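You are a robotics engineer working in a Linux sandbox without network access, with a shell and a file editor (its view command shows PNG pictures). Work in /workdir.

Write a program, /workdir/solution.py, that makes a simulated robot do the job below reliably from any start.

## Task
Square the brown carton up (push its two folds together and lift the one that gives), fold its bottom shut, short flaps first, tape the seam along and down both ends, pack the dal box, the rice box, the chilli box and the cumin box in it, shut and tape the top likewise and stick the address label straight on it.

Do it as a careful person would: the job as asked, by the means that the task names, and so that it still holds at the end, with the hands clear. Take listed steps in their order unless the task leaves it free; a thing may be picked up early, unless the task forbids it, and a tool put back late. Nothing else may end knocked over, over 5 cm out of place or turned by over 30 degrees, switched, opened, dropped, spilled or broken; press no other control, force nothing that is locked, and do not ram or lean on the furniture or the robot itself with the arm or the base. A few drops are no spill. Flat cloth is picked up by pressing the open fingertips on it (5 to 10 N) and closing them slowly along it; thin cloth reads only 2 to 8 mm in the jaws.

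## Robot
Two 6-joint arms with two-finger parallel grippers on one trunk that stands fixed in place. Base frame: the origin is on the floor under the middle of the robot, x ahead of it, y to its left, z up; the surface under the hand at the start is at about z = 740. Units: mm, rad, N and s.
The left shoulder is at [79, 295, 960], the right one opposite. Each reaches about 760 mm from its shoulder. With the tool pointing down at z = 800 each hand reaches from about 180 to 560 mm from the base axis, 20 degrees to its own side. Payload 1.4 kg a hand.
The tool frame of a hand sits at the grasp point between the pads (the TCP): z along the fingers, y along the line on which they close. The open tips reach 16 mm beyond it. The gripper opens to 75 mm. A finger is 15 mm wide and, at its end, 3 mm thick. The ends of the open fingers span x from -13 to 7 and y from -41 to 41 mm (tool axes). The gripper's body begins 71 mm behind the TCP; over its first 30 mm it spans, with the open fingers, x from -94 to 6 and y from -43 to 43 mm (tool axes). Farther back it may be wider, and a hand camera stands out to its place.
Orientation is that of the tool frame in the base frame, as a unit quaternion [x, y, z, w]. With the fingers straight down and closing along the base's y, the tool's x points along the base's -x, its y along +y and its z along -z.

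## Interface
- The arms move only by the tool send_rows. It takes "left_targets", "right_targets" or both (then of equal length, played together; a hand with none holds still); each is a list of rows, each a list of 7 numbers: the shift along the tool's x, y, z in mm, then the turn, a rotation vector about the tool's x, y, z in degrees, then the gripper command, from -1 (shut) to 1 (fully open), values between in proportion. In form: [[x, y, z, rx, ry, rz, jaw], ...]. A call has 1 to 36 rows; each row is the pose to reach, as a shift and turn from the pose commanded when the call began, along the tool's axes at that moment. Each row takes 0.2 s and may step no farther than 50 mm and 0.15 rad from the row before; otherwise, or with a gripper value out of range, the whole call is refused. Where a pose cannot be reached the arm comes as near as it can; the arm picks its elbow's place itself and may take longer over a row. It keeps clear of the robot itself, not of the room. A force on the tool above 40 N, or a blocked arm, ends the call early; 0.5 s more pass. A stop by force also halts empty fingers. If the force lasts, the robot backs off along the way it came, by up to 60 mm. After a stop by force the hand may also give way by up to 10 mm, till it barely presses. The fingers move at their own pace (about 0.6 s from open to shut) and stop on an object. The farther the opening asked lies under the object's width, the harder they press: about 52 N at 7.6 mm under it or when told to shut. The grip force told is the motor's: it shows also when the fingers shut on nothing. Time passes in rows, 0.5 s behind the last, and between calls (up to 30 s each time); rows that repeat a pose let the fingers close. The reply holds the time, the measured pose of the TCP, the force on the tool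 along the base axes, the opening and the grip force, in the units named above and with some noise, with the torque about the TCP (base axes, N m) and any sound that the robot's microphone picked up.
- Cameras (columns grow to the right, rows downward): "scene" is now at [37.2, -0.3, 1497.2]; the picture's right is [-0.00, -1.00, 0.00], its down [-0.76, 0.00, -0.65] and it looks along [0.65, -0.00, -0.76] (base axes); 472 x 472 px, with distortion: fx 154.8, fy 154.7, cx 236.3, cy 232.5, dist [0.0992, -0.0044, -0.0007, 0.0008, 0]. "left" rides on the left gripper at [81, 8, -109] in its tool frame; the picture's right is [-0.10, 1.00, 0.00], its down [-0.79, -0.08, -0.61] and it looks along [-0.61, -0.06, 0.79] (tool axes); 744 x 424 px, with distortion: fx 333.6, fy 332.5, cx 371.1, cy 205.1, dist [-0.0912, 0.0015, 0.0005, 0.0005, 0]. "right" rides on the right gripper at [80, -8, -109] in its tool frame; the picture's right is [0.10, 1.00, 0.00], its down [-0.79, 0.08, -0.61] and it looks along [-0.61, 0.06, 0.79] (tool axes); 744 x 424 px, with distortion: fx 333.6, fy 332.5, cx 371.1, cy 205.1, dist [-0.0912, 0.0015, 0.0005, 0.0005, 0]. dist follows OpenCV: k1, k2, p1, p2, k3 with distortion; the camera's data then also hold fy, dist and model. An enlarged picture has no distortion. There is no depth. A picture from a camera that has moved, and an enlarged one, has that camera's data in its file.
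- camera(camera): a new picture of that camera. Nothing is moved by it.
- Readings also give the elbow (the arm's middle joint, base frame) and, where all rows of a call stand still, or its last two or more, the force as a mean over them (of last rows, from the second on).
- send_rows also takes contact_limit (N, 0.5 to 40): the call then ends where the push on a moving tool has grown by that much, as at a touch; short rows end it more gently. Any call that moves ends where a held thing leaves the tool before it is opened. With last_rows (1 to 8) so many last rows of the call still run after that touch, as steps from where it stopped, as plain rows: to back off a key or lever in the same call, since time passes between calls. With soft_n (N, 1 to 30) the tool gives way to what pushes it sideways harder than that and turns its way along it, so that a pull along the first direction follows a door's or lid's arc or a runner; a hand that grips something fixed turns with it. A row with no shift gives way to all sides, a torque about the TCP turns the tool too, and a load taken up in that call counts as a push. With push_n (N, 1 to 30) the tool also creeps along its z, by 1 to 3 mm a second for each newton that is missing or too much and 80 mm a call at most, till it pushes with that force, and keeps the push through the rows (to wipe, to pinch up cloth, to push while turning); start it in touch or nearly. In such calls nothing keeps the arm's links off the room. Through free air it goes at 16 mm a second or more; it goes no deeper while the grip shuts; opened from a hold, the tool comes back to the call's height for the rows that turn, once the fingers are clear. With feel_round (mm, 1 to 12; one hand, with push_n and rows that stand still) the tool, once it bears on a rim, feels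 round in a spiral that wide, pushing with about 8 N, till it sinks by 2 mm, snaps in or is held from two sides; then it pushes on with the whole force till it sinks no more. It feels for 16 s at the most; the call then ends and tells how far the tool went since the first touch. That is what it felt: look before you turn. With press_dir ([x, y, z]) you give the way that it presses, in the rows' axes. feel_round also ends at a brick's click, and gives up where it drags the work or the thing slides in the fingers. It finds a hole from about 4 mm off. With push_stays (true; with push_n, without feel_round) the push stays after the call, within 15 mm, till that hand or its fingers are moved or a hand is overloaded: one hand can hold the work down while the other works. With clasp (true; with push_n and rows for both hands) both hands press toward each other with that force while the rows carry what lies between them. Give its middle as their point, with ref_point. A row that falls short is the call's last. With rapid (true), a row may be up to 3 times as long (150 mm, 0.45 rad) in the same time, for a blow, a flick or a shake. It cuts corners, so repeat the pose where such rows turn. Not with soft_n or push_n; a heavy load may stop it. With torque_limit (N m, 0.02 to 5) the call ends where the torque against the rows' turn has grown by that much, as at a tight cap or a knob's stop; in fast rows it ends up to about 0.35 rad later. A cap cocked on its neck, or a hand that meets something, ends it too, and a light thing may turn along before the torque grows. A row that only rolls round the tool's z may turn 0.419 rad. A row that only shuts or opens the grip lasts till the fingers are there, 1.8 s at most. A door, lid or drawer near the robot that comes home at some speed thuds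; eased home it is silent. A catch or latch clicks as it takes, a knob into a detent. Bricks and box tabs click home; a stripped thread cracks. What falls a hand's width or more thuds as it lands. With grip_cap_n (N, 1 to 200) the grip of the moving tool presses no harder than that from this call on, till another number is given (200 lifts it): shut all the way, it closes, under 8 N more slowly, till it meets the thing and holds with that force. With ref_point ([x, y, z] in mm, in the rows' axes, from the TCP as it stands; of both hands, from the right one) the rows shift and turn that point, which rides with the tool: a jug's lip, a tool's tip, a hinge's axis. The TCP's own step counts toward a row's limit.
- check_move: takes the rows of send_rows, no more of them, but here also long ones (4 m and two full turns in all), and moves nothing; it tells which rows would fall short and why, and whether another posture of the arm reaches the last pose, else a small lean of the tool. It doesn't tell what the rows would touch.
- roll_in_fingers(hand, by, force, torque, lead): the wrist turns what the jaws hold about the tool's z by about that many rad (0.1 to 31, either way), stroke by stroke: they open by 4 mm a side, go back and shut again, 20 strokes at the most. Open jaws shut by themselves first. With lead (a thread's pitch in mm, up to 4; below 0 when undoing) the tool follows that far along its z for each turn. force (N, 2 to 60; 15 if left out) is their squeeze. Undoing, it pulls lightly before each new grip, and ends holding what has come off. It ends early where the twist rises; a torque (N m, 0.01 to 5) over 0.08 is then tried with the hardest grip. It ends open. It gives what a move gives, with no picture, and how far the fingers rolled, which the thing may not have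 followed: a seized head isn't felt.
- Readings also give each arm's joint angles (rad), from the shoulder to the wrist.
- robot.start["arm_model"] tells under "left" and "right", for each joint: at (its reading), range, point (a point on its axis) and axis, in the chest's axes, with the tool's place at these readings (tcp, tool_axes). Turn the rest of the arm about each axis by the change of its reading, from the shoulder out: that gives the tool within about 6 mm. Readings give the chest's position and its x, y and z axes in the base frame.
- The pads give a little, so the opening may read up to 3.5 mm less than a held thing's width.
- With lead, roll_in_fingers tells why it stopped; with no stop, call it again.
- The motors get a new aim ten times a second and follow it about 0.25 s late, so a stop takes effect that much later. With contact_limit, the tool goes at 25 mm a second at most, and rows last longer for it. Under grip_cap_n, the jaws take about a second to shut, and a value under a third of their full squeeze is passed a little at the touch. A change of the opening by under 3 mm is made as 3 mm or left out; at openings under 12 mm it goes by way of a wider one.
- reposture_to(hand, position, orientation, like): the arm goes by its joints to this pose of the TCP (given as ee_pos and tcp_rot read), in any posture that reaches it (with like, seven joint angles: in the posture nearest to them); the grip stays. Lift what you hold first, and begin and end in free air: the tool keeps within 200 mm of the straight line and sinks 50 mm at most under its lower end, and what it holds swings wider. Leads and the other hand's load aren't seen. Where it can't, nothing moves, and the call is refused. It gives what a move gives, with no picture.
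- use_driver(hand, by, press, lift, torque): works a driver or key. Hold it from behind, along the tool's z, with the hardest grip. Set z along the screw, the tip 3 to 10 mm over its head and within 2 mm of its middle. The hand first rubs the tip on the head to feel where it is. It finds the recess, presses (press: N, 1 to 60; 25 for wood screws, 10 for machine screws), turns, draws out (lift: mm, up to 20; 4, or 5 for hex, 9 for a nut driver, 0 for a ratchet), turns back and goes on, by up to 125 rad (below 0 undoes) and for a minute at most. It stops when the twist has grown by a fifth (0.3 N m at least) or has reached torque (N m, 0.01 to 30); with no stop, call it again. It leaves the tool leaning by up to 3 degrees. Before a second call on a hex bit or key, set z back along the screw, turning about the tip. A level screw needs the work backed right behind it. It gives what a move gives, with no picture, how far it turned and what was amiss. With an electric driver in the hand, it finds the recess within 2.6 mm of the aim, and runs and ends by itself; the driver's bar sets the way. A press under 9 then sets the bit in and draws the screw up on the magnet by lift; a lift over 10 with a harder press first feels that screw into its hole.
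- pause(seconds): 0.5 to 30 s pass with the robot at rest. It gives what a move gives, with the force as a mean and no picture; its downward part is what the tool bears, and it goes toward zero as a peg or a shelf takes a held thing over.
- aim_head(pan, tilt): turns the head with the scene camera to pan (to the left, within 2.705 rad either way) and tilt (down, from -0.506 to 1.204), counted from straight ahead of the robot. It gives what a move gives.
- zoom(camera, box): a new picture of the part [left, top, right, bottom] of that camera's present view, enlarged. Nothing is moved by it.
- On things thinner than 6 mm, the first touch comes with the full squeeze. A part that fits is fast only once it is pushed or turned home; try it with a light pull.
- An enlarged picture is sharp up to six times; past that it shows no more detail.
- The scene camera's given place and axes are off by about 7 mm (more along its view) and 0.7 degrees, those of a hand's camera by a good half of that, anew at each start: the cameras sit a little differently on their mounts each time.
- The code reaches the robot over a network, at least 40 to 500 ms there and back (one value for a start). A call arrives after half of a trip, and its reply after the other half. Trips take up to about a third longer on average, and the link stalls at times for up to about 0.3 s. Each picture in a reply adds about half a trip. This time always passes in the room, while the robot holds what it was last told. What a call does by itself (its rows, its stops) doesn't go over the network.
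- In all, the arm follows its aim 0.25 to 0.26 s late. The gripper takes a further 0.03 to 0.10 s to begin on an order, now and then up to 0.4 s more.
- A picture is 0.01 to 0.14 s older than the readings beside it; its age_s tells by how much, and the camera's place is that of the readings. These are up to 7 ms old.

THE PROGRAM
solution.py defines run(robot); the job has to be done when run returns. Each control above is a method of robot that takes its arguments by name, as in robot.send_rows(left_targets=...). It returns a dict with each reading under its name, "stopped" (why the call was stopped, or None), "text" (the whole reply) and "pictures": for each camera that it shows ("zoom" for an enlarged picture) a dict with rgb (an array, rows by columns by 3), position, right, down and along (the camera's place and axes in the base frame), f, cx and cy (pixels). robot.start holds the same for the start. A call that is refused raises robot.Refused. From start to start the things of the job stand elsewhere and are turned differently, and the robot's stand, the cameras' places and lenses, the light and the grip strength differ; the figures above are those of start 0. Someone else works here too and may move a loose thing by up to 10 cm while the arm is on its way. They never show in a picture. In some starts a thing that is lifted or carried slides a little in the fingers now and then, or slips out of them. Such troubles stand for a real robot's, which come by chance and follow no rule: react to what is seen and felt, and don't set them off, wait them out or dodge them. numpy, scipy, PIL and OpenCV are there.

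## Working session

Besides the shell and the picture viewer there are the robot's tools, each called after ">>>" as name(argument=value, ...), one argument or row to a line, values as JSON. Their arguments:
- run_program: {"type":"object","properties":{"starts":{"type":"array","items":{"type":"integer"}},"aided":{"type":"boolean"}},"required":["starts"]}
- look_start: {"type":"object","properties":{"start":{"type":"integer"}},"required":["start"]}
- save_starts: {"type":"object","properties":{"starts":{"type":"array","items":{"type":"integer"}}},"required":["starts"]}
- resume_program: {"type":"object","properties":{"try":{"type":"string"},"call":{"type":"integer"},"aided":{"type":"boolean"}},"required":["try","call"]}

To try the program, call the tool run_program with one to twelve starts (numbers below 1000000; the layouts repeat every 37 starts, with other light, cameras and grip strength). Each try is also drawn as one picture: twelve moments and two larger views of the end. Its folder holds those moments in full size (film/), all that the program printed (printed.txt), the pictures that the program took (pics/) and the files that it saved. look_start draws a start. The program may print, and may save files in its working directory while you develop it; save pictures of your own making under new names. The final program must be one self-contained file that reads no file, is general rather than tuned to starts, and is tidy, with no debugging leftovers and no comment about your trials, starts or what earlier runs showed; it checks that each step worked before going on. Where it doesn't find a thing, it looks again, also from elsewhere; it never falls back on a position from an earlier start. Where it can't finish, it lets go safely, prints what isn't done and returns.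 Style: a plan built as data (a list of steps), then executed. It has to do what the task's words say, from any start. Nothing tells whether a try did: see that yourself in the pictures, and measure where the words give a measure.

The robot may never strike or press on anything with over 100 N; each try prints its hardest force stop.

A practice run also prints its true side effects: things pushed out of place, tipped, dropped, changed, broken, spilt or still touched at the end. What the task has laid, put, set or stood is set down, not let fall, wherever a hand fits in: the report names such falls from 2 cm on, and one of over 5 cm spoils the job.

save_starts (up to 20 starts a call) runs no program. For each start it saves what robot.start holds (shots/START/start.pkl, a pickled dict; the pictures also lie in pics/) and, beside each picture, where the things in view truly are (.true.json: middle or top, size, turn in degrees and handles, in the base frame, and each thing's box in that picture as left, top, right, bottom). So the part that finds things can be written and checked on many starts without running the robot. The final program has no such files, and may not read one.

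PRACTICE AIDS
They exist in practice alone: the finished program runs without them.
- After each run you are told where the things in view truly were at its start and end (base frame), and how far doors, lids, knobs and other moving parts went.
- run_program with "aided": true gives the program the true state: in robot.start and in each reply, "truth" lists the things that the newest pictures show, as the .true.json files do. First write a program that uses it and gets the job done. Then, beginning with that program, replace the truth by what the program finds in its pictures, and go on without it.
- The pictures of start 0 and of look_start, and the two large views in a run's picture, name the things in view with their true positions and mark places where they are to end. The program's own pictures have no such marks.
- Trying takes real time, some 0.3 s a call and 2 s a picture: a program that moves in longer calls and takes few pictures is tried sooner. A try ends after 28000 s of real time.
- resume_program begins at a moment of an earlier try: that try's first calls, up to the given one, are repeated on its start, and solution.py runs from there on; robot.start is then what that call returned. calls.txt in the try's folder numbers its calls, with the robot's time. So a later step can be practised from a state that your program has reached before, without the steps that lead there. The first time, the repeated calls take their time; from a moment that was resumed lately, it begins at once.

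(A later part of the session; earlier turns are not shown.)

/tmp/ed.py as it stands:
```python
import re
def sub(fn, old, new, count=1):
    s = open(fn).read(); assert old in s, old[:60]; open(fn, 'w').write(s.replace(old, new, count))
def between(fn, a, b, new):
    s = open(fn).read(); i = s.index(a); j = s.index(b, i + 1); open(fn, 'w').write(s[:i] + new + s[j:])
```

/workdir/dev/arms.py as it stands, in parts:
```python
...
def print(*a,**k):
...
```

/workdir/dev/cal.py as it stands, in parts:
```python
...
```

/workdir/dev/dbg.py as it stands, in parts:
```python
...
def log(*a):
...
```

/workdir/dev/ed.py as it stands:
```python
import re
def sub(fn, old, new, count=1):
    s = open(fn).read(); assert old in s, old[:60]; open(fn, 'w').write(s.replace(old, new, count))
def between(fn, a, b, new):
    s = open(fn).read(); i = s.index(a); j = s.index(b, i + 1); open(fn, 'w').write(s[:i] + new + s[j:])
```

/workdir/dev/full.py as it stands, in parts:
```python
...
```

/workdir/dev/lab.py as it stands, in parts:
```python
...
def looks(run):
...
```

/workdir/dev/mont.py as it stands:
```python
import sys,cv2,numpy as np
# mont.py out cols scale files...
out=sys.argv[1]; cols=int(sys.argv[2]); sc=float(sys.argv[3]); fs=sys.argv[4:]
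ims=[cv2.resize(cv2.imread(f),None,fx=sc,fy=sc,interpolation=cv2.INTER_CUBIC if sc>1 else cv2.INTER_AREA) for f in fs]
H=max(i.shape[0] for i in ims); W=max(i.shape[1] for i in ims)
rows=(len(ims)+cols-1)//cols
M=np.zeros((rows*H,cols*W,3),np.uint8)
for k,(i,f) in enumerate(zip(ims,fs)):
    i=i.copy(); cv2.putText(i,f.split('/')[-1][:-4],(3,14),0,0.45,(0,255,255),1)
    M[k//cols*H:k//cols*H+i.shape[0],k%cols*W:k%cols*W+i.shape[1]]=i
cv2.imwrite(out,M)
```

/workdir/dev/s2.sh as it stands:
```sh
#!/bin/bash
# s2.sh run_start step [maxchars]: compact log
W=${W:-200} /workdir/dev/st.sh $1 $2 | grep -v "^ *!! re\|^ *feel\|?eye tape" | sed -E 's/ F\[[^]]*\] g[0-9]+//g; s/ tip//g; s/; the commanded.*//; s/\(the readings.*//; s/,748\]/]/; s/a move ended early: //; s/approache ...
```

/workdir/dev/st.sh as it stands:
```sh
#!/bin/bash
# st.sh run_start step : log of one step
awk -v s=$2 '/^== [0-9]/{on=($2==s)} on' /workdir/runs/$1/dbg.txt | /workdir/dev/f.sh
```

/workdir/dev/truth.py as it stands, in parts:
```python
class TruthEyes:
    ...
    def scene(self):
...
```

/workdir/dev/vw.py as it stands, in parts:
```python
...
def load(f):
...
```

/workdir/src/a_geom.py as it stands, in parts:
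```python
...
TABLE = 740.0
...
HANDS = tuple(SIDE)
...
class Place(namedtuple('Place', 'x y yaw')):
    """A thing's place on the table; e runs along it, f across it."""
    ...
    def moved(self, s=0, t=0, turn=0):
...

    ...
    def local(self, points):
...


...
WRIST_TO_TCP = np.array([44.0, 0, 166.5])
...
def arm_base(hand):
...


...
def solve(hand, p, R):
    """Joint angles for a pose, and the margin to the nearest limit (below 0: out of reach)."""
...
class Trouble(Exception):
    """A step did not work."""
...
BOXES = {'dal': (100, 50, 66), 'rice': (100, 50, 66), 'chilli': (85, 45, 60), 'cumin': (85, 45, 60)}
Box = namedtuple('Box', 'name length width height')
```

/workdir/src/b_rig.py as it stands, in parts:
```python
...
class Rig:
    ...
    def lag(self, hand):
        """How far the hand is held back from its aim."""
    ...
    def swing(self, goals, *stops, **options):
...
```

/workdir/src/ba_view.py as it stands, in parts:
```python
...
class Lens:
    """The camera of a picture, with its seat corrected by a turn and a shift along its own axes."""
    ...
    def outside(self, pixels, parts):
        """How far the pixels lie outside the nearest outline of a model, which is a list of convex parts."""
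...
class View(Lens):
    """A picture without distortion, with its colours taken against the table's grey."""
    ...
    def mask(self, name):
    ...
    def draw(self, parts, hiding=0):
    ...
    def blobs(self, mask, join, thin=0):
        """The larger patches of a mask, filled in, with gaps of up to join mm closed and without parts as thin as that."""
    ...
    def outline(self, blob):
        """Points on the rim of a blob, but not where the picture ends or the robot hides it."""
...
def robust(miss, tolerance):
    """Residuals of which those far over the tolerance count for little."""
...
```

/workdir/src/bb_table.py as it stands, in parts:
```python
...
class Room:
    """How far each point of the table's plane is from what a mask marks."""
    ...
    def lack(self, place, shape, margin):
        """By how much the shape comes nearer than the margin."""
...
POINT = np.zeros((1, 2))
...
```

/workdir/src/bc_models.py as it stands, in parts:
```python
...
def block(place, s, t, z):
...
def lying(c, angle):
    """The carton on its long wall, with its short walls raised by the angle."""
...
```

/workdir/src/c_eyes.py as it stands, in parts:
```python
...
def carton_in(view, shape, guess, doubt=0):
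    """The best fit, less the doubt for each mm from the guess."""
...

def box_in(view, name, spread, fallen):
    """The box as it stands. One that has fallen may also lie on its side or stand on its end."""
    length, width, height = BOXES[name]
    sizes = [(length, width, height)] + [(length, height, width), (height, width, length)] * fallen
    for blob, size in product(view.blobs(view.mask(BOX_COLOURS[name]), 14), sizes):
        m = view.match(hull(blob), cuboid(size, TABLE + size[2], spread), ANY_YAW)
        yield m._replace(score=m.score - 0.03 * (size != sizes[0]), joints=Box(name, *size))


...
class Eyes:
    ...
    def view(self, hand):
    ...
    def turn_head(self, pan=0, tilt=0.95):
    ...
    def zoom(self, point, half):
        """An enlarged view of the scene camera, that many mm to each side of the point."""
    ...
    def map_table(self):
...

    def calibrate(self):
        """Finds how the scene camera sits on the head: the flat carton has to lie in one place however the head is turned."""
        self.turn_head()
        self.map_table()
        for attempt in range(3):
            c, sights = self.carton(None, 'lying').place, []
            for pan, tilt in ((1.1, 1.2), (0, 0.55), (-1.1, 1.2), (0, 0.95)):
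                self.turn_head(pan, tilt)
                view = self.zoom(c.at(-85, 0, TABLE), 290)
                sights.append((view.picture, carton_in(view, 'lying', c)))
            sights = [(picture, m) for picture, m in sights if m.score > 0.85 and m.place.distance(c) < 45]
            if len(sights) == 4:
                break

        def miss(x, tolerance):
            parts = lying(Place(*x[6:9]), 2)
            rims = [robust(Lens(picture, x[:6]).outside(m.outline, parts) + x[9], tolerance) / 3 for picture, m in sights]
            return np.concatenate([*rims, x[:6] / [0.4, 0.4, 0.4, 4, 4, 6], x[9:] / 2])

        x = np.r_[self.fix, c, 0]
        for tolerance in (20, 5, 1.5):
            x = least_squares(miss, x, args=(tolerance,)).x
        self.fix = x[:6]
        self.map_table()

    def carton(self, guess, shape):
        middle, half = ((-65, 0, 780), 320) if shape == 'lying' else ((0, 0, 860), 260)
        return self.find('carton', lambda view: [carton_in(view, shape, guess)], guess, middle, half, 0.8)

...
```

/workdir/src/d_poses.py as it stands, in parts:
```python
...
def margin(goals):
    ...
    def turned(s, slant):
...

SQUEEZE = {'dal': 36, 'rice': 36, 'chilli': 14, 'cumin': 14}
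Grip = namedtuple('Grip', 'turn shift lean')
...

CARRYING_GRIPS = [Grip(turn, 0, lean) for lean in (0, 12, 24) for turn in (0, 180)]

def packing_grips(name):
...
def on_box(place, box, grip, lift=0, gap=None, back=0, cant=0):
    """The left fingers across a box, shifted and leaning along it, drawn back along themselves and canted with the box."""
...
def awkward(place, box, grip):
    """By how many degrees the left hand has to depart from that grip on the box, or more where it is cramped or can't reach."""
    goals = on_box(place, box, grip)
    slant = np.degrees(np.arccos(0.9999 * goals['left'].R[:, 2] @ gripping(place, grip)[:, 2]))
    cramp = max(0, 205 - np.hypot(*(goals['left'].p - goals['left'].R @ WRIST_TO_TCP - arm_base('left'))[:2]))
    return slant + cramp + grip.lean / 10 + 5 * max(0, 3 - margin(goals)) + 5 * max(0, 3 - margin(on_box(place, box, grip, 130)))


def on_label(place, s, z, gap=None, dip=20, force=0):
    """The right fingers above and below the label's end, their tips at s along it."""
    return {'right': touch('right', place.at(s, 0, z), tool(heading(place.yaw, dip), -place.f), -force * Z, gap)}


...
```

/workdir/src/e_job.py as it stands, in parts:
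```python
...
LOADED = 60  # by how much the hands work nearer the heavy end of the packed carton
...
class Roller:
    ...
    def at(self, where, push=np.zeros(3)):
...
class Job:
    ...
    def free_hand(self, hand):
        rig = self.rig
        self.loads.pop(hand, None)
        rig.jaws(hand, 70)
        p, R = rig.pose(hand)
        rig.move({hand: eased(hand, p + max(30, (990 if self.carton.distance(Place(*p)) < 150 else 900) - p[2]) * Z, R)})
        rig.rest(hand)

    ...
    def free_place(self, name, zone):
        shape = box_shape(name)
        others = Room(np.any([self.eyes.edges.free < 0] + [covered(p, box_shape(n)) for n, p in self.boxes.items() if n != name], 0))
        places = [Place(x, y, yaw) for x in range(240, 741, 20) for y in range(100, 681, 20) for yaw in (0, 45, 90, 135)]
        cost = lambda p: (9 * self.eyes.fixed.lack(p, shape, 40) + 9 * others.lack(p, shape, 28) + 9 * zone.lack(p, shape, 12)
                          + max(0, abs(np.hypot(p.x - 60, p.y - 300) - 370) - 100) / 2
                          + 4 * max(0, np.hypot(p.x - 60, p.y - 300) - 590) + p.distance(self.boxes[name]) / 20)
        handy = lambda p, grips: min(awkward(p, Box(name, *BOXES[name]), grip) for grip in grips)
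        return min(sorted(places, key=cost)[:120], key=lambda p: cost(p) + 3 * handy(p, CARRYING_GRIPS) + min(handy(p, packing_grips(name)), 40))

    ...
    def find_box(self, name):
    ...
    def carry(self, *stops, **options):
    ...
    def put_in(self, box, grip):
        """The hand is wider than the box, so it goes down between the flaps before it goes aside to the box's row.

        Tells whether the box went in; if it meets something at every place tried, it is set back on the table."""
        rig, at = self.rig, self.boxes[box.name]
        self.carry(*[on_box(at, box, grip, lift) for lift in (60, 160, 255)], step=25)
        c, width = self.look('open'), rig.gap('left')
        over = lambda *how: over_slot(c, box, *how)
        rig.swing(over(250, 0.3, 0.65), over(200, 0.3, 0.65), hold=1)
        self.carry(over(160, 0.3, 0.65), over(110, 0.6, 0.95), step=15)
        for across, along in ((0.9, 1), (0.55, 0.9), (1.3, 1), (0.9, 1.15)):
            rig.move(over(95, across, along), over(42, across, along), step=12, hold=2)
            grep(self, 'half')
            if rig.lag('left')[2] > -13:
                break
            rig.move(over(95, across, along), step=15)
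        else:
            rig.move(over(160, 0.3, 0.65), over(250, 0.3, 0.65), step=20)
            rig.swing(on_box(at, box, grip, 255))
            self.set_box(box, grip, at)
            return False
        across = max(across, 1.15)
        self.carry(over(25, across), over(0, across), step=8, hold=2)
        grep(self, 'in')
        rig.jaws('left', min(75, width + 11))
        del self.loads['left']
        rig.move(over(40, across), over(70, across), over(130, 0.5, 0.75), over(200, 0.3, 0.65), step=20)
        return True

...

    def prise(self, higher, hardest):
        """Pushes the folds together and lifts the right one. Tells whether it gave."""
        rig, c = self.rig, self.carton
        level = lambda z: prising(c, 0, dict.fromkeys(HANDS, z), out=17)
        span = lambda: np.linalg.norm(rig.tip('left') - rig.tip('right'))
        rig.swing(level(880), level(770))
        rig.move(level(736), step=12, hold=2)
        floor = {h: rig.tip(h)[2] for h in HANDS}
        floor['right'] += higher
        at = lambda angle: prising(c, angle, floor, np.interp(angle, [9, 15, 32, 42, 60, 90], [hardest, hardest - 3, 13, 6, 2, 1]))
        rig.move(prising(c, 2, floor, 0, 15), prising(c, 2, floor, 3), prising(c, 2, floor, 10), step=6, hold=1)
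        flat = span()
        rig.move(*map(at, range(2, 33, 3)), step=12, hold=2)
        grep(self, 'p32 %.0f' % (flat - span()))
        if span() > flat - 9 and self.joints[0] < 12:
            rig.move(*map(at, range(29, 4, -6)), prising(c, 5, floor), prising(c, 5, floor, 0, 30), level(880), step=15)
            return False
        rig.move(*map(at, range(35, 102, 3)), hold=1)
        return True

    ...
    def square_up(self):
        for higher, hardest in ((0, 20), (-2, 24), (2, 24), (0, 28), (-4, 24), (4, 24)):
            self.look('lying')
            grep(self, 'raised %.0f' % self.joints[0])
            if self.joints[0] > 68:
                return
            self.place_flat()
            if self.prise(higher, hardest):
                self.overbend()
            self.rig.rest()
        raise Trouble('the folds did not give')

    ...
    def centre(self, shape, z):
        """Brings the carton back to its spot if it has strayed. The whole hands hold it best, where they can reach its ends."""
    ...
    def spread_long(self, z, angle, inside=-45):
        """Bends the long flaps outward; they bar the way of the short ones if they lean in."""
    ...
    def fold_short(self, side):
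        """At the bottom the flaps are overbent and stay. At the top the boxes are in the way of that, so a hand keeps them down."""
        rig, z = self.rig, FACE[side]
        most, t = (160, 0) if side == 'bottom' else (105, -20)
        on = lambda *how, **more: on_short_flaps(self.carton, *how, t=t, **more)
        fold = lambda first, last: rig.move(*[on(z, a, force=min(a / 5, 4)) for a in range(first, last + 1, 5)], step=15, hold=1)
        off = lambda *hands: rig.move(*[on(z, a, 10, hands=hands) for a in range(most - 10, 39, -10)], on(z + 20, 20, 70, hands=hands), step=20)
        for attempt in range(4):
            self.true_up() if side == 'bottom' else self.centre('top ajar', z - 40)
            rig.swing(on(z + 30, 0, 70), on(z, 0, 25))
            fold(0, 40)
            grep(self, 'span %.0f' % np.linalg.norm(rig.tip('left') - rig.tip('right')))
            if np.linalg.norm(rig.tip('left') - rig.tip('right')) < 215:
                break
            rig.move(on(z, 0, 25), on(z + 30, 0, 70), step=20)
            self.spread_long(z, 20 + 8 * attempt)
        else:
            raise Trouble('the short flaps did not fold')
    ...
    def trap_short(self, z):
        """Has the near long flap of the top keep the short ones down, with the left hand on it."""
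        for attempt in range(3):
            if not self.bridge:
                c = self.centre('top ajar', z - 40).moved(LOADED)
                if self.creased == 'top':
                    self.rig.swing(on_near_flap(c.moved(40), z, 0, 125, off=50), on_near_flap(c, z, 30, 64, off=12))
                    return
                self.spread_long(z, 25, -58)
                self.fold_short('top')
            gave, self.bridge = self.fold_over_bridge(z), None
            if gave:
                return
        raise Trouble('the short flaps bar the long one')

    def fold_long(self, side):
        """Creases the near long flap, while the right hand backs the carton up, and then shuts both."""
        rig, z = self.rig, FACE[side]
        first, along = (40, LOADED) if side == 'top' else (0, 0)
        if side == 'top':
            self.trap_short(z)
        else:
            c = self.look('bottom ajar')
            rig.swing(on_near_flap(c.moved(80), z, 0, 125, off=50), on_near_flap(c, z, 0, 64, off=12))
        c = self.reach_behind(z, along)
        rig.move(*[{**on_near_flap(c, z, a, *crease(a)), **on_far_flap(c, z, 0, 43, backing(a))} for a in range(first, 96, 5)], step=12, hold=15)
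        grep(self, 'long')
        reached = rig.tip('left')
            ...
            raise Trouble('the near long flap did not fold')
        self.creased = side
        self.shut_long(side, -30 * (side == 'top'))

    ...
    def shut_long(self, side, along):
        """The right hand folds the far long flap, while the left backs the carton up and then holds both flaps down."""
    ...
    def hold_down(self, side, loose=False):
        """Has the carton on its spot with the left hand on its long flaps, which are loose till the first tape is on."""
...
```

View /workdir/v/a.png

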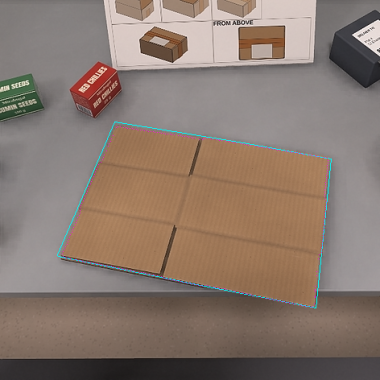

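```bash
cd /workdir && cat > /tmp/t4.py <<'E'
exec(open('dev/cal.py').read())
import json,glob,sys
from PIL import Image
def pic(f):
    d=json.load(open(f[:-4]+'.json')); d={k:(np.array(v) if isinstance(v,list) else v) for k,v in d.items()}
    d['rgb']=np.array(Image.open(f).convert('RGB')); return d
for R in sys.argv[1:]:
    L=looks(R); l=L[0]
    fs=sorted(glob.glob('runs/%s/pics/*zoom.png'%R),key=lambda f:int(f.split('/')[-1].split('_')[0]))
    c=Place(*L[1]['info'][1]) if L[1]['info'][1] else None
    t=l['truth']['brown carton inside']; c=Place(*t['top'][:2],t['yaw']%180).moved(t=44.5); print(R,np.round(c))
    for f in fs[3:9]:
        v=View(pic(f),np.zeros(6),l['grey']); m=carton_in(v,'lying',c); print(f[-12:],np.round(v.picture['along'],2),round(m.score,2),m.score and np.round(m.place))
E
python3 /tmp/t4.py 114_start53; grep -n "class Lens" -A22 src/ba_view.py | head -30
```

```text
114_start53 [445. 122.  78.]
009_zoom.png [ 0.58  0.   -0.81] 0.97 [448. 136.  78.]
012_zoom.png [ 0.16  0.32 -0.93] 0.81 [390. 131.  89.]
015_zoom.png [ 0.85 -0.   -0.52] 0.97 [445. 135.  79.]
018_zoom.png [ 0.16 -0.32 -0.93] 0.77 [408. 136.  92.]
021_zoom.png [ 0.58  0.   -0.81] 0.97 [447. 134.  79.]
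022_zoom.png [ 0.58  0.   -0.81] 0.98 [445. 139.  79.]
24:class Lens:
25-    """The camera of a picture, with its seat corrected by a turn and a shift along its own axes."""
26-
27-    def __init__(self, picture, fix):
28-        axes = np.column_stack([picture['right'], picture['down'], picture['along']])
29-        self.position = picture['position'] + axes @ fix[3:]
30-        self.axes = axes @ Rotation.from_rotvec(fix[:3], degrees=True).as_matrix()
31-        self.f, self.centre = picture['f'], np.array([picture['cx'], picture['cy']])
32-
33-    def project(self, points):
34-        d = (points - self.position) @ self.axes
35-        return self.f * d[..., :2] / np.maximum(d[..., 2:], 1) + self.centre
36-
37-    def ground(self, pixel, z):
38-        ray = self.axes @ [*(pixel - self.centre), self.f]
39-        return self.position + ray * (z - self.position[2]) / min(ray[2], -1)
40-
41-    def outside(self, pixels, parts):
42-        """How far the pixels lie outside the nearest outline of a model, which is a list of convex parts."""
43-        distances = []
44-        for part in parts:
45-            corners = self.project(part)
46-            corners = corners[cv2.convexHull(np.float32(corners), returnPoints=False)[:, 0]]
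```

```bash
cd /workdir && python3 dev/mont.py v/a.png 3 0.7 runs/114_start53/pics/011_scene.png runs/114_start53/pics/012_zoom.png runs/114_start53/pics/018_zoom.png; cat > /tmp/t5.py <<'E'
import glob,re,numpy as np
for d in sorted(glob.glob('runs/1[01][0-9]_*')):
    try: l=open(d+'/err.txt').readline()
    except: continue
    if 'carton lying' in l and int(l.split()[0])<60 and int(l.split()[0])>24: print(d,l.strip()[:80])
E
python3 /tmp/t5.py
```

```text
runs/104_start33 26 carton lying 0.97 [-4.] [390.  69.  92.] [-1.  3.  0.]
runs/105_start39 46 carton lying 0.90 [-0.] [478.  78.  74.] [5. 4. 0.]
runs/109_start52 27 carton lying 0.96 [-1.] [467. 104.  83.] [-0.  1.  0.]
runs/114_start41 25 carton lying 0.90 [-1.] [496. -60.  79.] [-2.  1.  0.]
runs/114_start53 40 carton lying 0.96 [1.] [450. 143.  78.] [22.  1.  0.]
```

View /workdir/v/a.png

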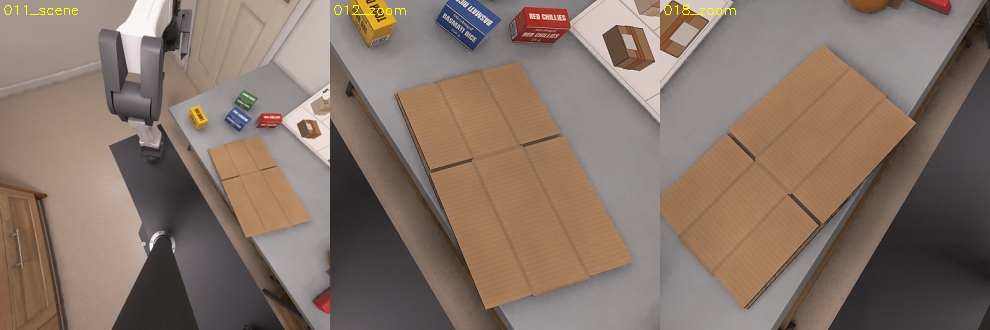

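```bash
cd /workdir && cat > /tmp/e4.py <<'E'
exec(open('dev/ed.py').read())
J='src/e_job.py'
between('src/c_eyes.py',"    def calibrate(self","    def carton(self",'''    def calibrate(self):
        """Finds how the scene camera sits on the head: the flat carton has to lie in one place however the head is turned."""
        self.turn_head()
        self.map_table()
        for attempt in range(3):
            c, views = self.carton(None, 'lying').place, []
            for pan, tilt in ((1.1, 1.2), (0, 0.55), (-1.1, 1.2), (0, 0.95)):
                self.turn_head(pan, tilt)
                views.append(self.zoom(c.at(-85, 0, TABLE), 290))
            fix, agreement = camera_seat(views, c)
            log('   agreement', round(agreement, 2))
            if agreement > 0.45:
                self.fix = fix
                return self.map_table()
        raise Trouble('the views of the carton do not agree')

''')
sub('src/c_eyes.py',"def box_in(view",'''def camera_seat(views, c):
    """The correction with which the flat carton fits all the views, and how much of its rim then fits in the worst of them."""
    near = [block(c, (-325, 155), (-170, 170), (TABLE,))]
    rims = [(view.picture, view.outline(blob)) for view in views for blob in view.blobs(view.mask('brown') & view.draw(near), 10, 10)[:1]]
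    misses = lambda x: [Lens(picture, x[:6]).outside(rim, lying(Place(*x[6:9]), 2)) + x[9] for picture, rim in rims]
    cost = lambda x, tolerance: np.r_[robust(np.concatenate(misses(x)), tolerance) / 3, x[:6] / [0.4, 0.4, 0.4, 4, 4, 6], x[9] / 2]
    if len(rims) < len(views) or min(len(rim) for picture, rim in rims) < 20:
        return None, 0
    x = np.r_[np.zeros(6), c, 0]
    for tolerance in (10, 4, 1.5):
        x = least_squares(cost, x, args=(tolerance,)).x
    return x[:6], min(np.mean(np.abs(miss) < 2.5) for miss in misses(x))


def box_in(view''')
sub(J,'''        first, along = (40, LOADED) if side == 'top' else (0, 0)
''','''        first, along = (40, LOADED) if side == 'top' else (0, 0)
        if self.creased == side:
            return self.hold_down(side, True)
''')
sub(J,"self.shut_long(side, -30 * (side == 'top'))","self.shut_long(side, -30)")
between(J,"                c = self.centre('top ajar', z - 40).moved(LOADED)","                self.spread_long(z, 25, -58)","                self.centre('top ajar', z - 40)\n")
sub(J,"    def prise(self, higher, hardest):","    def prise(self, higher, hardest, out):")
sub(J,"dict.fromkeys(HANDS, z), out=17)","dict.fromkeys(HANDS, z), out=out)")
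sub(J,"        if span() > flat - 9 and self.joints[0] < 12:","        if np.linalg.norm(rig.lag('right')) < 12 or span() > flat - 9 and self.joints[0] < 12:")
sub(J,"for higher, hardest in ((0, 20), (-2, 24), (2, 24), (0, 28), (-4, 24), (4, 24)):","for how in ((0, 20, 17), (-2, 24, 28), (2, 24, 17), (0, 28, 36), (-4, 24, 17), (4, 24, 28)):")
sub(J,"self.prise(higher, hardest)","self.prise(*how)")
E
python3 /tmp/e4.py; cat > /tmp/t4.py <<'E'
exec(open('dev/cal.py').read())
import json,glob,sys,re
from PIL import Image
from multiprocessing import Pool
def pic(f):
    d=json.load(open(f[:-4]+'.json')); d={k:(np.array(v) if isinstance(v,list) else v) for k,v in d.items()}
    d['rgb']=np.array(Image.open(f).convert('RGB')); return d
def one(R):
    L=looks(R); l=L[0]
    fs=sorted(glob.glob('runs/%s/pics/*zoom.png'%R),key=lambda f:int(f.split('/')[-1].split('_')[0]))
    P=[pic(f) for f in fs[:24]]; k=[i for i,p in enumerate(P) if p['along'][1]>0.3 and p['along'][2]<-0.9][0]
    t=l['truth']['brown carton inside']; tr=Place(*t['top'][:2],t['yaw']%180).moved(t=44.5)
    V=[View(p,np.zeros(6),l['grey']) for p in P[k:k+4]]; c=carton_in(V[3],'lying',tr).place
    fix,a=camera_seat(V,c); m=carton_in(View(P[k+3],fix,l['grey']),'lying',tr); m0=carton_in(View(P[k+3],L[-1]['fix'],l['grey']),'lying',tr)
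    return '%s %.2f new %s old %s'%(R[9:],a,tr.local(m.place.at()).round(),tr.local(m0.place.at()).round())
print('; '.join(Pool(4).map(one,[d[5:] for d in sorted(glob.glob('runs/114_*')+glob.glob('runs/109_*')+['runs/105_start39'])])))
E
python3 /tmp/t4.py; grep -h "^p32" runs/1[01]*/dbg.txt | python3 -c "
import sys,re,numpy as np
print(sorted(round(np.linalg.norm([int(x) for x in re.findall(r'e\[([^]]*)\]',l)[1].split()])) for l in sys.stdin))"
```

```text
39 0.62 new [1. 4.] old [5. 4.]; 44 0.82 new [-1.  6.] old [-1.  6.]; 46 0.73 new [-2.  0.] old [-3.  1.]; 47 0.85 new [-6.  2.] old [-6.  2.]; 48 0.71 new [-3.  2.] old [-3.  2.]; 49 0.84 new [-2.  1.] old [-2.  1.]; 50 0.73 new [-4.  1.] old [-4.  1.]; 51 0.86 new [-3. -1.] old [-3. -1.]; 52 0.73 new [-1.  2.] old [-1.  2.]; 75 0.78 new [2. 4.] old [2. 4.]; 79 0.76 new [-3.  3.] old [-3.  3.]; 99 0.83 new [-3.  4.] old [-3.  4.]; 112 0.82 new [ 2. -1.] old [ 2. -1.]; 41 0.71 new [-2.  1.] old [-3. -0.]; 53 0.43 new [3. 1.] old [20. -0.]; 54 0.75 new [1. 4.] old [0. 4.]; 55 0.46 new [-1.  3.] old [0. 3.]; 56 0.51 new [1. 3.] old [1. 3.]; 59 0.89 new [-1.  1.] old [-1.  1.]; 61 0.70 new [1. 2.] old [1. 2.]; 64 0.76 new [-2.  1.] old [-2.  1.]; 67 0.84 new [-4. -4.] old [-2.  2.]; 85 0.76 new [-2.  3.] old [-2.  3.]; 94 0.81 new [0. 1.] old [0. 1.]
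[1, 2, 3, 3, 3, 4, 4, 4, 4, 4, 4, 4, 4, 4, 4, 5, 5, 5, 5, 12, 15, 20, 23, 26, 28, 28, 30, 32, 33, 34, 34, 35, 36, 36, 36, 36, 36, 37, 37, 37, 38, 39, 40, 40, 41, 42, 42, 42, 42, 42, 44, 44, 44, 44, 45, 46, 46, 47, 47, 47, 47, 49, 57]
```

```bash
cd /workdir && for s in 1 13; do dev/s2.sh 114_start55 $s 700; done; grep "dal" runs/114_start55/err.txt | cut -c1-90; echo; dev/s2.sh 114_start112 1 500; dev/s2.sh 114_start112 14 700; grep "rice" runs/114_start112/err.txt | cut -c1-90
```

```text
== 1 make room call 49 t=45; ?eye dal box None 0.83 (100, 50, 66) [433 261 11] err [8 -12 5];

== 13 pack the dal box call 317 t=785; ## 798 heard: crack;half t=812 l[488 77 821] e[-4 -5 -8] i:([454,36],89); ## 815 the left forearm leant on something, up to 6 N;in t=815 l[509 70 790] e[7 -11 3] i:([470,46,749],81); ## 816 the left forearm leant on something, up to 4 N;

22 dal box None 0.86 (100, 50, 66) [429. 259.  11.] [  3. -10.   5.]
75 dal box None 0.83 (100, 50, 66) [433. 261.  11.] [  8. -12.   5.]
83 dal box None hand (100, 50, 66) [428. 244.   7.] [0. 5. 1.]
785 dal box None 0.93 (100, 50, 66) [364. 441.  -2.] [ 4. -4. -0.]
785 dal box None 0.91 (100, 50, 66) [363. 444.  -2.] [ 2. -8. -0.]
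792 dal box None hand (100, 50, 66) [357. 433.  -0.] [-3.  4.  2.]

== 1 make room call 49 t=34; moved dal box [343 331 89] [399 372 87]; ?eye cumin box None hand (85, 45, 60) [402 195 -60] err [27 -5 -2];

== 14 pack the rice box call 426 t=1049;clasped t=1060 l[486 172 816] e[16 23 0] | r[454 -71 816] e[2 -19 -3] i:([471,50],82);rolled t=1063 l[452 166 816] e[18 20 -7] | r[443 -78 824] e[-2 -17 0] i:([448,41,751],88) ltf:3;down t=1064 l[452 165 815] e[18 20 6] | r[443 -80 816] e[-1 -19 7] i:([448,42],88) ltf:3.1; ## 1089 heard: thud, thud stopped in row 11 (left hand): the held thing left t; search 0 775 left; search 1 775 left; search 2 775 left; search 3 775 left;>> Trouble: cannot find the rice box; search 0 775 left; search 1 775 left; search 2 775 left; search 3 775 left;>> Trouble: cannot find the rice box; search 0 775 left; search 1 775 left; search 2 775 left; search 3 775 left;>> Tr

18 rice box None 0.96 (100, 50, 66) [603. 179.   8.] [ 0. -2. -0.]
34 rice box None 0.96 (100, 50, 66) [603. 179.   8.] [ 0. -2. -0.]
43 rice box None hand (100, 50, 66) [609. 177.   6.] [ 5.  1. -2.]
1074 rice box None 0.97 (100, 50, 66) [398. 459. 182.] [-1.  4. -1.]
1074 rice box None 0.97 (100, 50, 66) [398. 459. 182.] [-1.  4. -1.]
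1080 rice box None hand (100, 50, 66) [401. 461. 180.] [-3.  6. -3.]
```

```bash
cd /workdir && sed -i 's/agreement > 0.45/agreement > 0.3/' src/c_eyes.py && sed -i "s/rig.lag('right')) < 12 or/rig.lag('right')) < 10 or/" src/e_job.py && sed -i "s/SQUEEZE = {'dal': 36, 'rice': 36,/SQUEEZE = {'dal': 27, 'rice': 27,/" src/d_poses.py; grep -h -A3 "left hand): the held" runs/09[1-9]*/dbg.txt runs/1[01]*/dbg.txt | grep -o "row [0-9]*\|moved [a-z]* box.*" | tr '\n' ';' | tr -s ' ' | cut -c1-900; echo; python3 - <<'E'
exec(open('/workdir/dev/cal.py').read())
import pickle,glob
ims=[]
for R in ('114_start112','114_start94','114_start56'):
    e,f,w=pickle.load(open('runs/%s/rooms.pkl'%R,'rb')); E=Room.__new__(Room); E.free=e; F=Room.__new__(Room); F.free=f
    print(R)
    for x in (600,500,400,300,220): print(x,[int(500-E.lack(Place(x,y,0),POINT,500)) for y in (650,550,450,350,250,150,0)])
E
dev/s2.sh 114_start94 15 500; grep chilli runs/114_start94/err.txt | head -4 | cut -c1-90
```

```text
row 4;row 7;moved dal box [284. 462. -1.] [320. 450. 15.];row 6;row 3;moved rice box [453. 339. 36.] [376. 301. 36.];row 3;row 4;row 6;row 6;row 4;row 7;row 1;moved chilli box [507. 317. 104.] [432. 298. 102.];row 4;row 11;row 4;

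114_start112
600 [-125, -25, 80, 180, 230, 230, 230]
500 [-120, -20, 85, 185, 225, 225, 225]
400 [-120, -20, 85, 125, 125, 125, 125]
300 [-120, -20, 25, 25, 25, 25, 25]
220 [-145, -72, -60, -60, -60, -60, -60]
114_start94
600 [-120, -20, 85, 185, 230, 230, 230]
500 [-120, -20, 85, 185, 285, 300, 300]
400 [-120, -20, 85, 183, 200, 200, 200]
300 [-125, -25, 80, 100, 100, 100, 100]
220 [-125, -25, 20, 20, 20, 20, 20]
114_start56
600 [-175, -75, 30, 130, 230, 230, 230]
500 [-175, -75, 30, 130, 220, 221, 225]
400 [-175, -75, 30, 120, 120, 122, 125]
300 [-175, -75, 20, 20, 20, 25, 25]
220 [-192, -109, -65, -65, -65, -60, -60]
== 15 pack the chilli box call 373 t=914;clasped t=925 l[459 151 814] e[12 23 -2] | r[441 -94 817] e[4 -17 0] i:([450,24],87);rolled t=928 l[446 162 814] e[13 17 -9] | r[447 -80 825] e[2 -19 1] i:([447,31,753],91);down t=929 l[446 162 813] e[13 17 4] | r[448 -81 818] e[3 -20 9] i:([447,32,750],91); ?eye carton open 0.87 [1 0 -3 -7 -1] [449 23 92] err [-11 1 -0]; ?eye chilli box None hand (85, 45, 60) [209 161 103] err [5 -12 6]; ## 953 left hand out of reach, : row 2 (row 2: the arm would meet t

20 chilli box None 0.96 (85, 45, 60) [222. 158.  97.] [1. 0. 0.]
939 chilli box None 0.96 (85, 45, 60) [222. 156.  97.] [-1. -1.  0.]
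939 chilli box None 0.97 (85, 45, 60) [222. 156.  97.] [-1. -1. -0.]
952 chilli box None hand (85, 45, 60) [209. 161. 103.] [  5. -12.   6.]
```

```bash
cd /workdir && sed -n '/== 15/,$p' runs/114_start94/dbg.txt | grep "##\|!!\|eye chilli" | sed -n 1,7p | cut -c1-260; python3 - <<'E'
exec(open('/workdir/dev/cal.py').read())
import glob,json
at=Place(222,156,97); box=Box('chilli',85,45,60)
for g in CARRYING_GRIPS+packing_grips('chilli'):
    G=on_box(at,box,g)['left']; print(tuple(g),round(awkward(at,box,g)),'wrist',(G.p-G.R@WRIST_TO_TCP).round(),'cam',(G.p+G.R@[81,8,-109]).round(),solve('left',G.p,G.R)[0].round())
o=[]
for s in range(37):
    fs=glob.glob('shots/%d/pics/*scene.true.json'%s)
    if not fs: continue
    d=json.load(open(fs[0])); d=d if isinstance(d,list) else d.get('things',d)
    for t in d:
        if t['name'].endswith('box') and np.hypot(t['centre'][0],t['centre'][1]*0.6)<310: o.append((s,t['name'][:3],t['centre'][:2]))
print(o)
E
```

```text
   ?eye chilli box None hand (85, 45, 60) [209. 161. 103.] err [  5. -12.   6.]
  ## 953 left hand out of reach, approached as far as the arm can: row 2 (row 2: the arm would meet the robot's body; short by 8.0 mm and 0.035 rad)
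  !! resync left [20. -5. 47.]
   ?eye chilli box None hand (85, 45, 60) [209. 160. 103.] err [  5. -13.   6.]
  ## 982 left hand out of reach, approached as far as the arm can: row 2 (row 2: the arm would meet the robot's body; short by 7.0 mm and 0.035 rad)
  !! resync left [17. -7. 45.]
   ?eye chilli box None hand (85, 45, 60) [209. 161. 103.] err [  6. -12.   6.]
(0, 0, 0) 1 wrist [227. 112. 954.] cam [220. 237. 896.] [ 48.  14. 138.  28.  90. -35.]
(180, 0, 0) 166 wrist [217. 200. 954.] cam [224.  75. 896.] [ 33.   2. 153.  25.  90. 130.]
(0, 0, 12) 2 wrist [231.  79. 941.] cam [223. 213. 910.] [ 52.  24. 129.  38.  96. -30.]
(180, 0, 12) 72 wrist [213. 233. 941.] cam [221.  99. 910.] [ 24.  -0. 160.  14.  80. 121.]
(0, 0, 24) 3 wrist [235.  49. 921.] cam [226. 186. 920.] [ 55.  34. 119.  49. 101. -26.]
(180, 0, 24) 55 wrist [209. 263. 921.] cam [218. 126. 920.] [ 14.   4. 166.   2.  68. 113.]
(0, 26, -22) 20 wrist [216. 203. 958.] cam [213. 298. 858.] [ 32.  -3. 157.  12.  73. -49.]
(180, 26, -22) 326 wrist [228. 109. 958.] cam [231.  14. 858.] [ 49.  18. 132.  48. 102. 148.]
[(4, 'ric', [281.0, 186.0]), (10, 'dal', [274.0, 102.0]), (13, 'dal', [245.0, 145.0]), (20, 'chi', [222.0, 157.0]), (29, 'dal', [283.0, 152.0])]
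```

```bash
cd /workdir && cat > /tmp/e5.py <<'E'
exec(open('dev/ed.py').read())
J='src/e_job.py'; P='src/d_poses.py'
sub(P,"for lean in (0, 12, 24) for turn in (0, 180)]","for lean in (0, 12, 24, -14) for turn in (0, 180)]")
between(P,"    cramp = max(0, 205","\n\ndef on_label",'''    wrist = (goals['left'].p - goals['left'].R @ WRIST_TO_TCP)[:2]
    cramp = max(0, 205 - np.hypot(*wrist - arm_base('left')[:2])) + max(0, 275 - np.hypot(*wrist))
    return slant + cramp + abs(grip.lean) / 10 + 5 * sum(max(0, 3 - margin(on_box(place, box, grip, lift))) for lift in (0, 130))
''')
sub(J,'''        rig = self.rig
        for attempt in range(5):
            at, box = self.find_box(name)
            grip = min(grips, key=lambda g: awkward(at, box, g) + handicap(box, g))
''','''        rig, tried = self.rig, []
        for attempt in range(5):
            at, box = self.find_box(name)
            grip = min(grips, key=lambda g: awkward(at, box, g) + handicap(box, g) + 10 * tried.count(g))
            tried.append(grip)
''')
sub(J,'''        self.carry(*[on_box(at, box, grip, lift) for lift in (60, 160, 255)], step=25)
''','''        beside = lambda lift: on_box(self.carton.moved(265), box, grip._replace(turn=0), lift)
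        self.carry(on_box(at, box, grip, 50), on_box(at, box, grip, 120), step=25)
        rig.swing(beside(125), beside(255))
''')
sub(J,'''            rig.swing(on_box(at, box, grip, 255))
''','''            rig.swing(beside(255), beside(125))
''')
sub(J,'''        cost = lambda p: (9 * self.eyes.fixed.lack(p, shape, 40) + 9 * others.lack(p, shape, 28) + 9 * zone.lack(p, shape, 12)
                          + max(''','''        cost = lambda p: (9 * self.eyes.fixed.lack(p, shape, 40) + 9 * others.lack(p, shape, 28) + 9 * zone.lack(p, shape, 12)
                          + self.eyes.edges.lack(p, POINT, 125) / 2 + max(''')
E
python3 /tmp/e5.py; python3 - <<'E'
exec(open('/workdir/dev/cal.py').read())
box=Box('chilli',85,45,60)
for at in (Place(222,156,97),Place(245,145,20),Place(274,102,140)):
  print([(g.turn,g.lean,round(awkward(at,box,g))) for g in CARRYING_GRIPS])
for c in (Place(445,30,90),Place(400,0,97),Place(440,70,100)):
  for n in ('dal','chilli'):
    b=Box(n,*BOXES[n]); g=packing_grips(n)[0]
    print(n,[(round(margin(on_box(c.moved(265),b,g,l))),on_box(c.moved(265),b,g,l)['left'].R[:,2].round(2).tolist()) for l in (125,255)])
E
python3 dev/mont.py v/a.png 2 1.0 $(ls runs/114_start67/pics/*scene.png | sed -n 2p) $(ls shots/34/pics/*scene.png | head -1); cat src/bb_table.py; sed -n 1,75p src/a_geom.py
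```

```text
[(0, 0, 22), (180, 0, 166), (0, 12, 32), (180, 12, 72), (0, 24, 38), (180, 24, 55), (0, -14, 7), (180, -14, 246)]
[(0, 0, 34), (180, 0, 1), (0, 12, 68), (180, 12, 2), (0, 24, 98), (180, 24, 3), (0, -14, 55), (180, -14, 2)]
[(0, 0, 1), (180, 0, 620), (0, 12, 2), (180, 12, 627), (0, 24, 3), (180, 24, 653), (0, -14, 2), (180, -14, 625)]
dal [(18, [0.0, 0.26, -0.97]), (5, [0.2, 0.26, -0.95])]
chilli [(18, [-0.0, -0.37, -0.93]), (5, [0.19, -0.38, -0.91])]
dal [(19, [-0.03, 0.26, -0.97]), (6, [0.22, 0.23, -0.95])]
chilli [(29, [0.05, -0.37, -0.93]), (6, [0.14, -0.38, -0.91])]
dal [(20, [-0.04, 0.25, -0.97]), (5, [0.16, 0.27, -0.95])]
chilli [(24, [0.07, -0.37, -0.93]), (5, [0.21, -0.36, -0.91])]


# ---------------------------------------------------------------- room on the table

def patch(s0, s1, t0, t1):
    """Points (s, t) that cover a rectangle."""
    return np.stack(np.meshgrid(*(np.linspace(a, b, 2 + int((b - a) / 25)) for a, b in ((s0, s1), (t0, t1)))), -1).reshape(-1, 2)


def cells(place, shape):
    xy = np.array(place[:2]) + shape @ [place.e[:2], place.f[:2]]
    return tuple(np.clip(np.rint((xy - GRID[0, 0, :2]) / CELL).astype(int), 0, np.array(GRID.shape[:2]) - 1).T)


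def covered(place, shape):
    mask = np.zeros(GRID.shape[:2], bool)
    mask[cells(place, shape)] = True
    return hull(mask)


class Room:
    """How far each point of the table's plane is from what a mask marks."""

    def __init__(self, taken):
        self.free = CELL * (ndimage.distance_transform_edt(~taken) - ndimage.distance_transform_edt(taken))

    def lack(self, place, shape, margin):
        """By how much the shape comes nearer than the margin."""
        return max(0, margin - self.free[cells(place, shape)].min())


def table_map(view):
    """The table top, and the leaflet and label feeder on it, as masks on the grid; and the table's colour."""
    colour = view.sample(view.colour, GRID)
    middle = colour[40:110, 80:280].reshape(-1, 3)
    middle = middle[(np.hypot(middle[:, 1], middle[:, 2]) < 0.2) & (middle[:, 0] > np.median(middle[:, 0]) - 0.4)]
    grey = np.median(middle, 0)
    light, red, green = np.moveaxis(colour - grey, -1, 0)
    near = (GRID[..., 0] > 200) & (GRID[..., 0] < 830)
    labels, _ = ndimage.label(ndimage.binary_opening(
        near & (abs(red) < 0.06) & (abs(green) < 0.05) & (light > -0.7) & (light < 0.3), iterations=3))
    top = hull((labels > 0) & (np.bincount(labels.ravel())[labels] > 1500))
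    plain = ndimage.binary_erosion(top, iterations=6) & (abs(red) < 0.25) & (abs(green) < 0.1)
    fixed = ndimage.binary_closing(plain & ((light > 0.2) | (light < -0.9)), iterations=2)
    return top, ndimage.binary_opening(fixed, iterations=4), grey


GUN_SHAPE = np.vstack([patch(-98, 20, -15, 15), patch(45, 150, -79, 26), patch(180, 208, 20, 45)])
FEEDER_SHAPE = patch(-60, 70, -55, 55)
FLAT_SHAPE = patch(-290, 120, -136, 136)
PRISING_ZONE = patch(-415, 285, -140, 95)
WORK_ZONE = np.vstack([patch(-380, 352, -120, 90), patch(-150, 150, -175, 175)])
POINT = np.zeros((1, 2))


def box_shape(name):
    length, width, _ = BOXES[name]
    return patch(-length / 2, length / 2, -width / 2, width / 2)
"""Squares up a flat carton, tapes its bottom, packs four boxes, tapes the top and labels it."""
import re
from collections import namedtuple
from itertools import groupby, product

import cv2
import numpy as np
from scipy import ndimage
from scipy.optimize import least_squares
from scipy.spatial.transform import Rotation

# ---------------------------------------------------------------- geometry (mm, N; angles in degrees)

X, Y, Z = np.eye(3)
TABLE = 740.0
SIDE = {'left': 1, 'right': -1}
HANDS = tuple(SIDE)


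def unit(v):
    return np.asarray(v, float) / np.linalg.norm(v)


def sin(a):
    return np.sin(np.radians(a))


def cos(a):
    return np.cos(np.radians(a))


def wrap(a, period=360):
    return (a + period / 2) % period - period / 2


def rot(axis, a):
    return Rotation.from_rotvec(unit(axis) * a, degrees=True).as_matrix()


def heading(a, dip=0):
    """Unit vector that points to the compass angle a and dips under the horizontal."""
    return np.array([cos(a) * cos(dip), sin(a) * cos(dip), -sin(dip)])


def bearing(v):
    return np.degrees(np.arctan2(v[1], v[0]))


def tool(z, x=-Z):
    """Tool axes with the fingers along z and the camera's side as near to x as can be."""
    z = unit(z)
    y = unit(np.cross(z, x))
    return np.column_stack([np.cross(y, z), y, z])


class Place(namedtuple('Place', 'x y yaw')):
    """A thing's place on the table; e runs along it, f across it."""

    @property
    def e(self):
        return heading(self.yaw)

    @property
    def f(self):
        return heading(self.yaw - 90)

    def at(self, s=0, t=0, z=0):
        return np.array([self.x, self.y, z]) + s * self.e + t * self.f

    def points(self, local):
        return self.at() + np.asarray(local, float) @ [self.e, self.f, Z]

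    def moved(self, s=0, t=0, turn=0):
        return Place(*self.at(s, t)[:2], self.yaw + turn)
```

View /workdir/v/a.png

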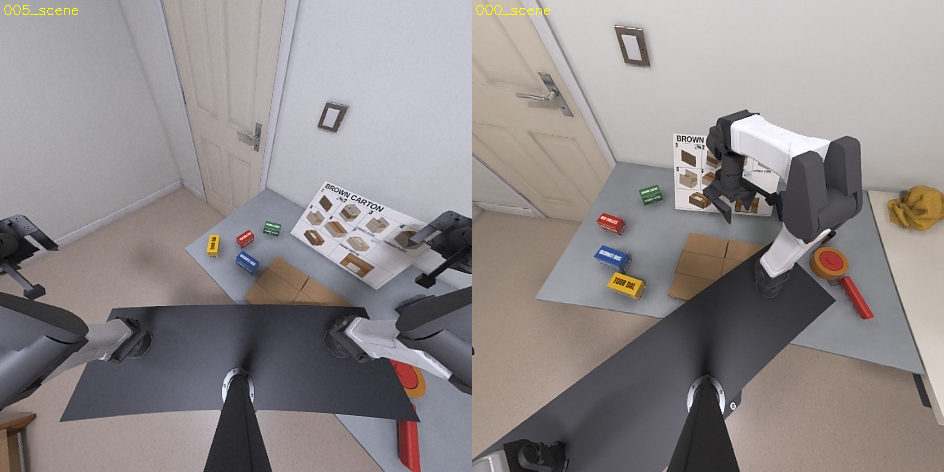

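```bash
cd /workdir; cat dev/b.sh; cat dev/fin.py; wc -l src/*.py; ls -d runs/* 2>/dev/null | tail -3; ls
```

```text
#!/bin/bash
# b.sh [last step] [extra.py]
cd /workdir
cat src/*.py dev/dbg.py dev/real.py dev/full.py $2 | sed "s/'LASTSTEP'/${1:-99}/; s/'FIRSTSTEP'/'${FIRST:-x}'/g" > solution.py
echo "raw_run = run; run = guarded(run)" >> solution.py
python3 -m pyflakes solution.py 2>/dev/null | grep -v redefinition | head
# builds the final solution.py from src/ without the development calls
import re,glob
s=''.join(open(f).read() for f in sorted(glob.glob('/workdir/src/*.py')))
s=re.sub(r'(?m)^ *(grep|record|log)\(.*\n','',s)
open('/workdir/solution.py','w').write(s)
  164 src/a_geom.py
   96 src/b_rig.py
  135 src/ba_view.py
   58 src/bb_table.py
   69 src/bc_models.py
  228 src/c_eyes.py
  232 src/d_poses.py
  909 src/e_job.py
   23 src/z_run.py
 1914 total
runs/114_start67
runs/114_start85
runs/114_start94
dev
pics
runs
shots
solution.py
src
src_bak1
src_bak10
src_bak2
src_bak3
src_bak4
src_bak5
src_bak6
src_bak7
src_bak8
src_bak9
start0
tools_list.py
v
```

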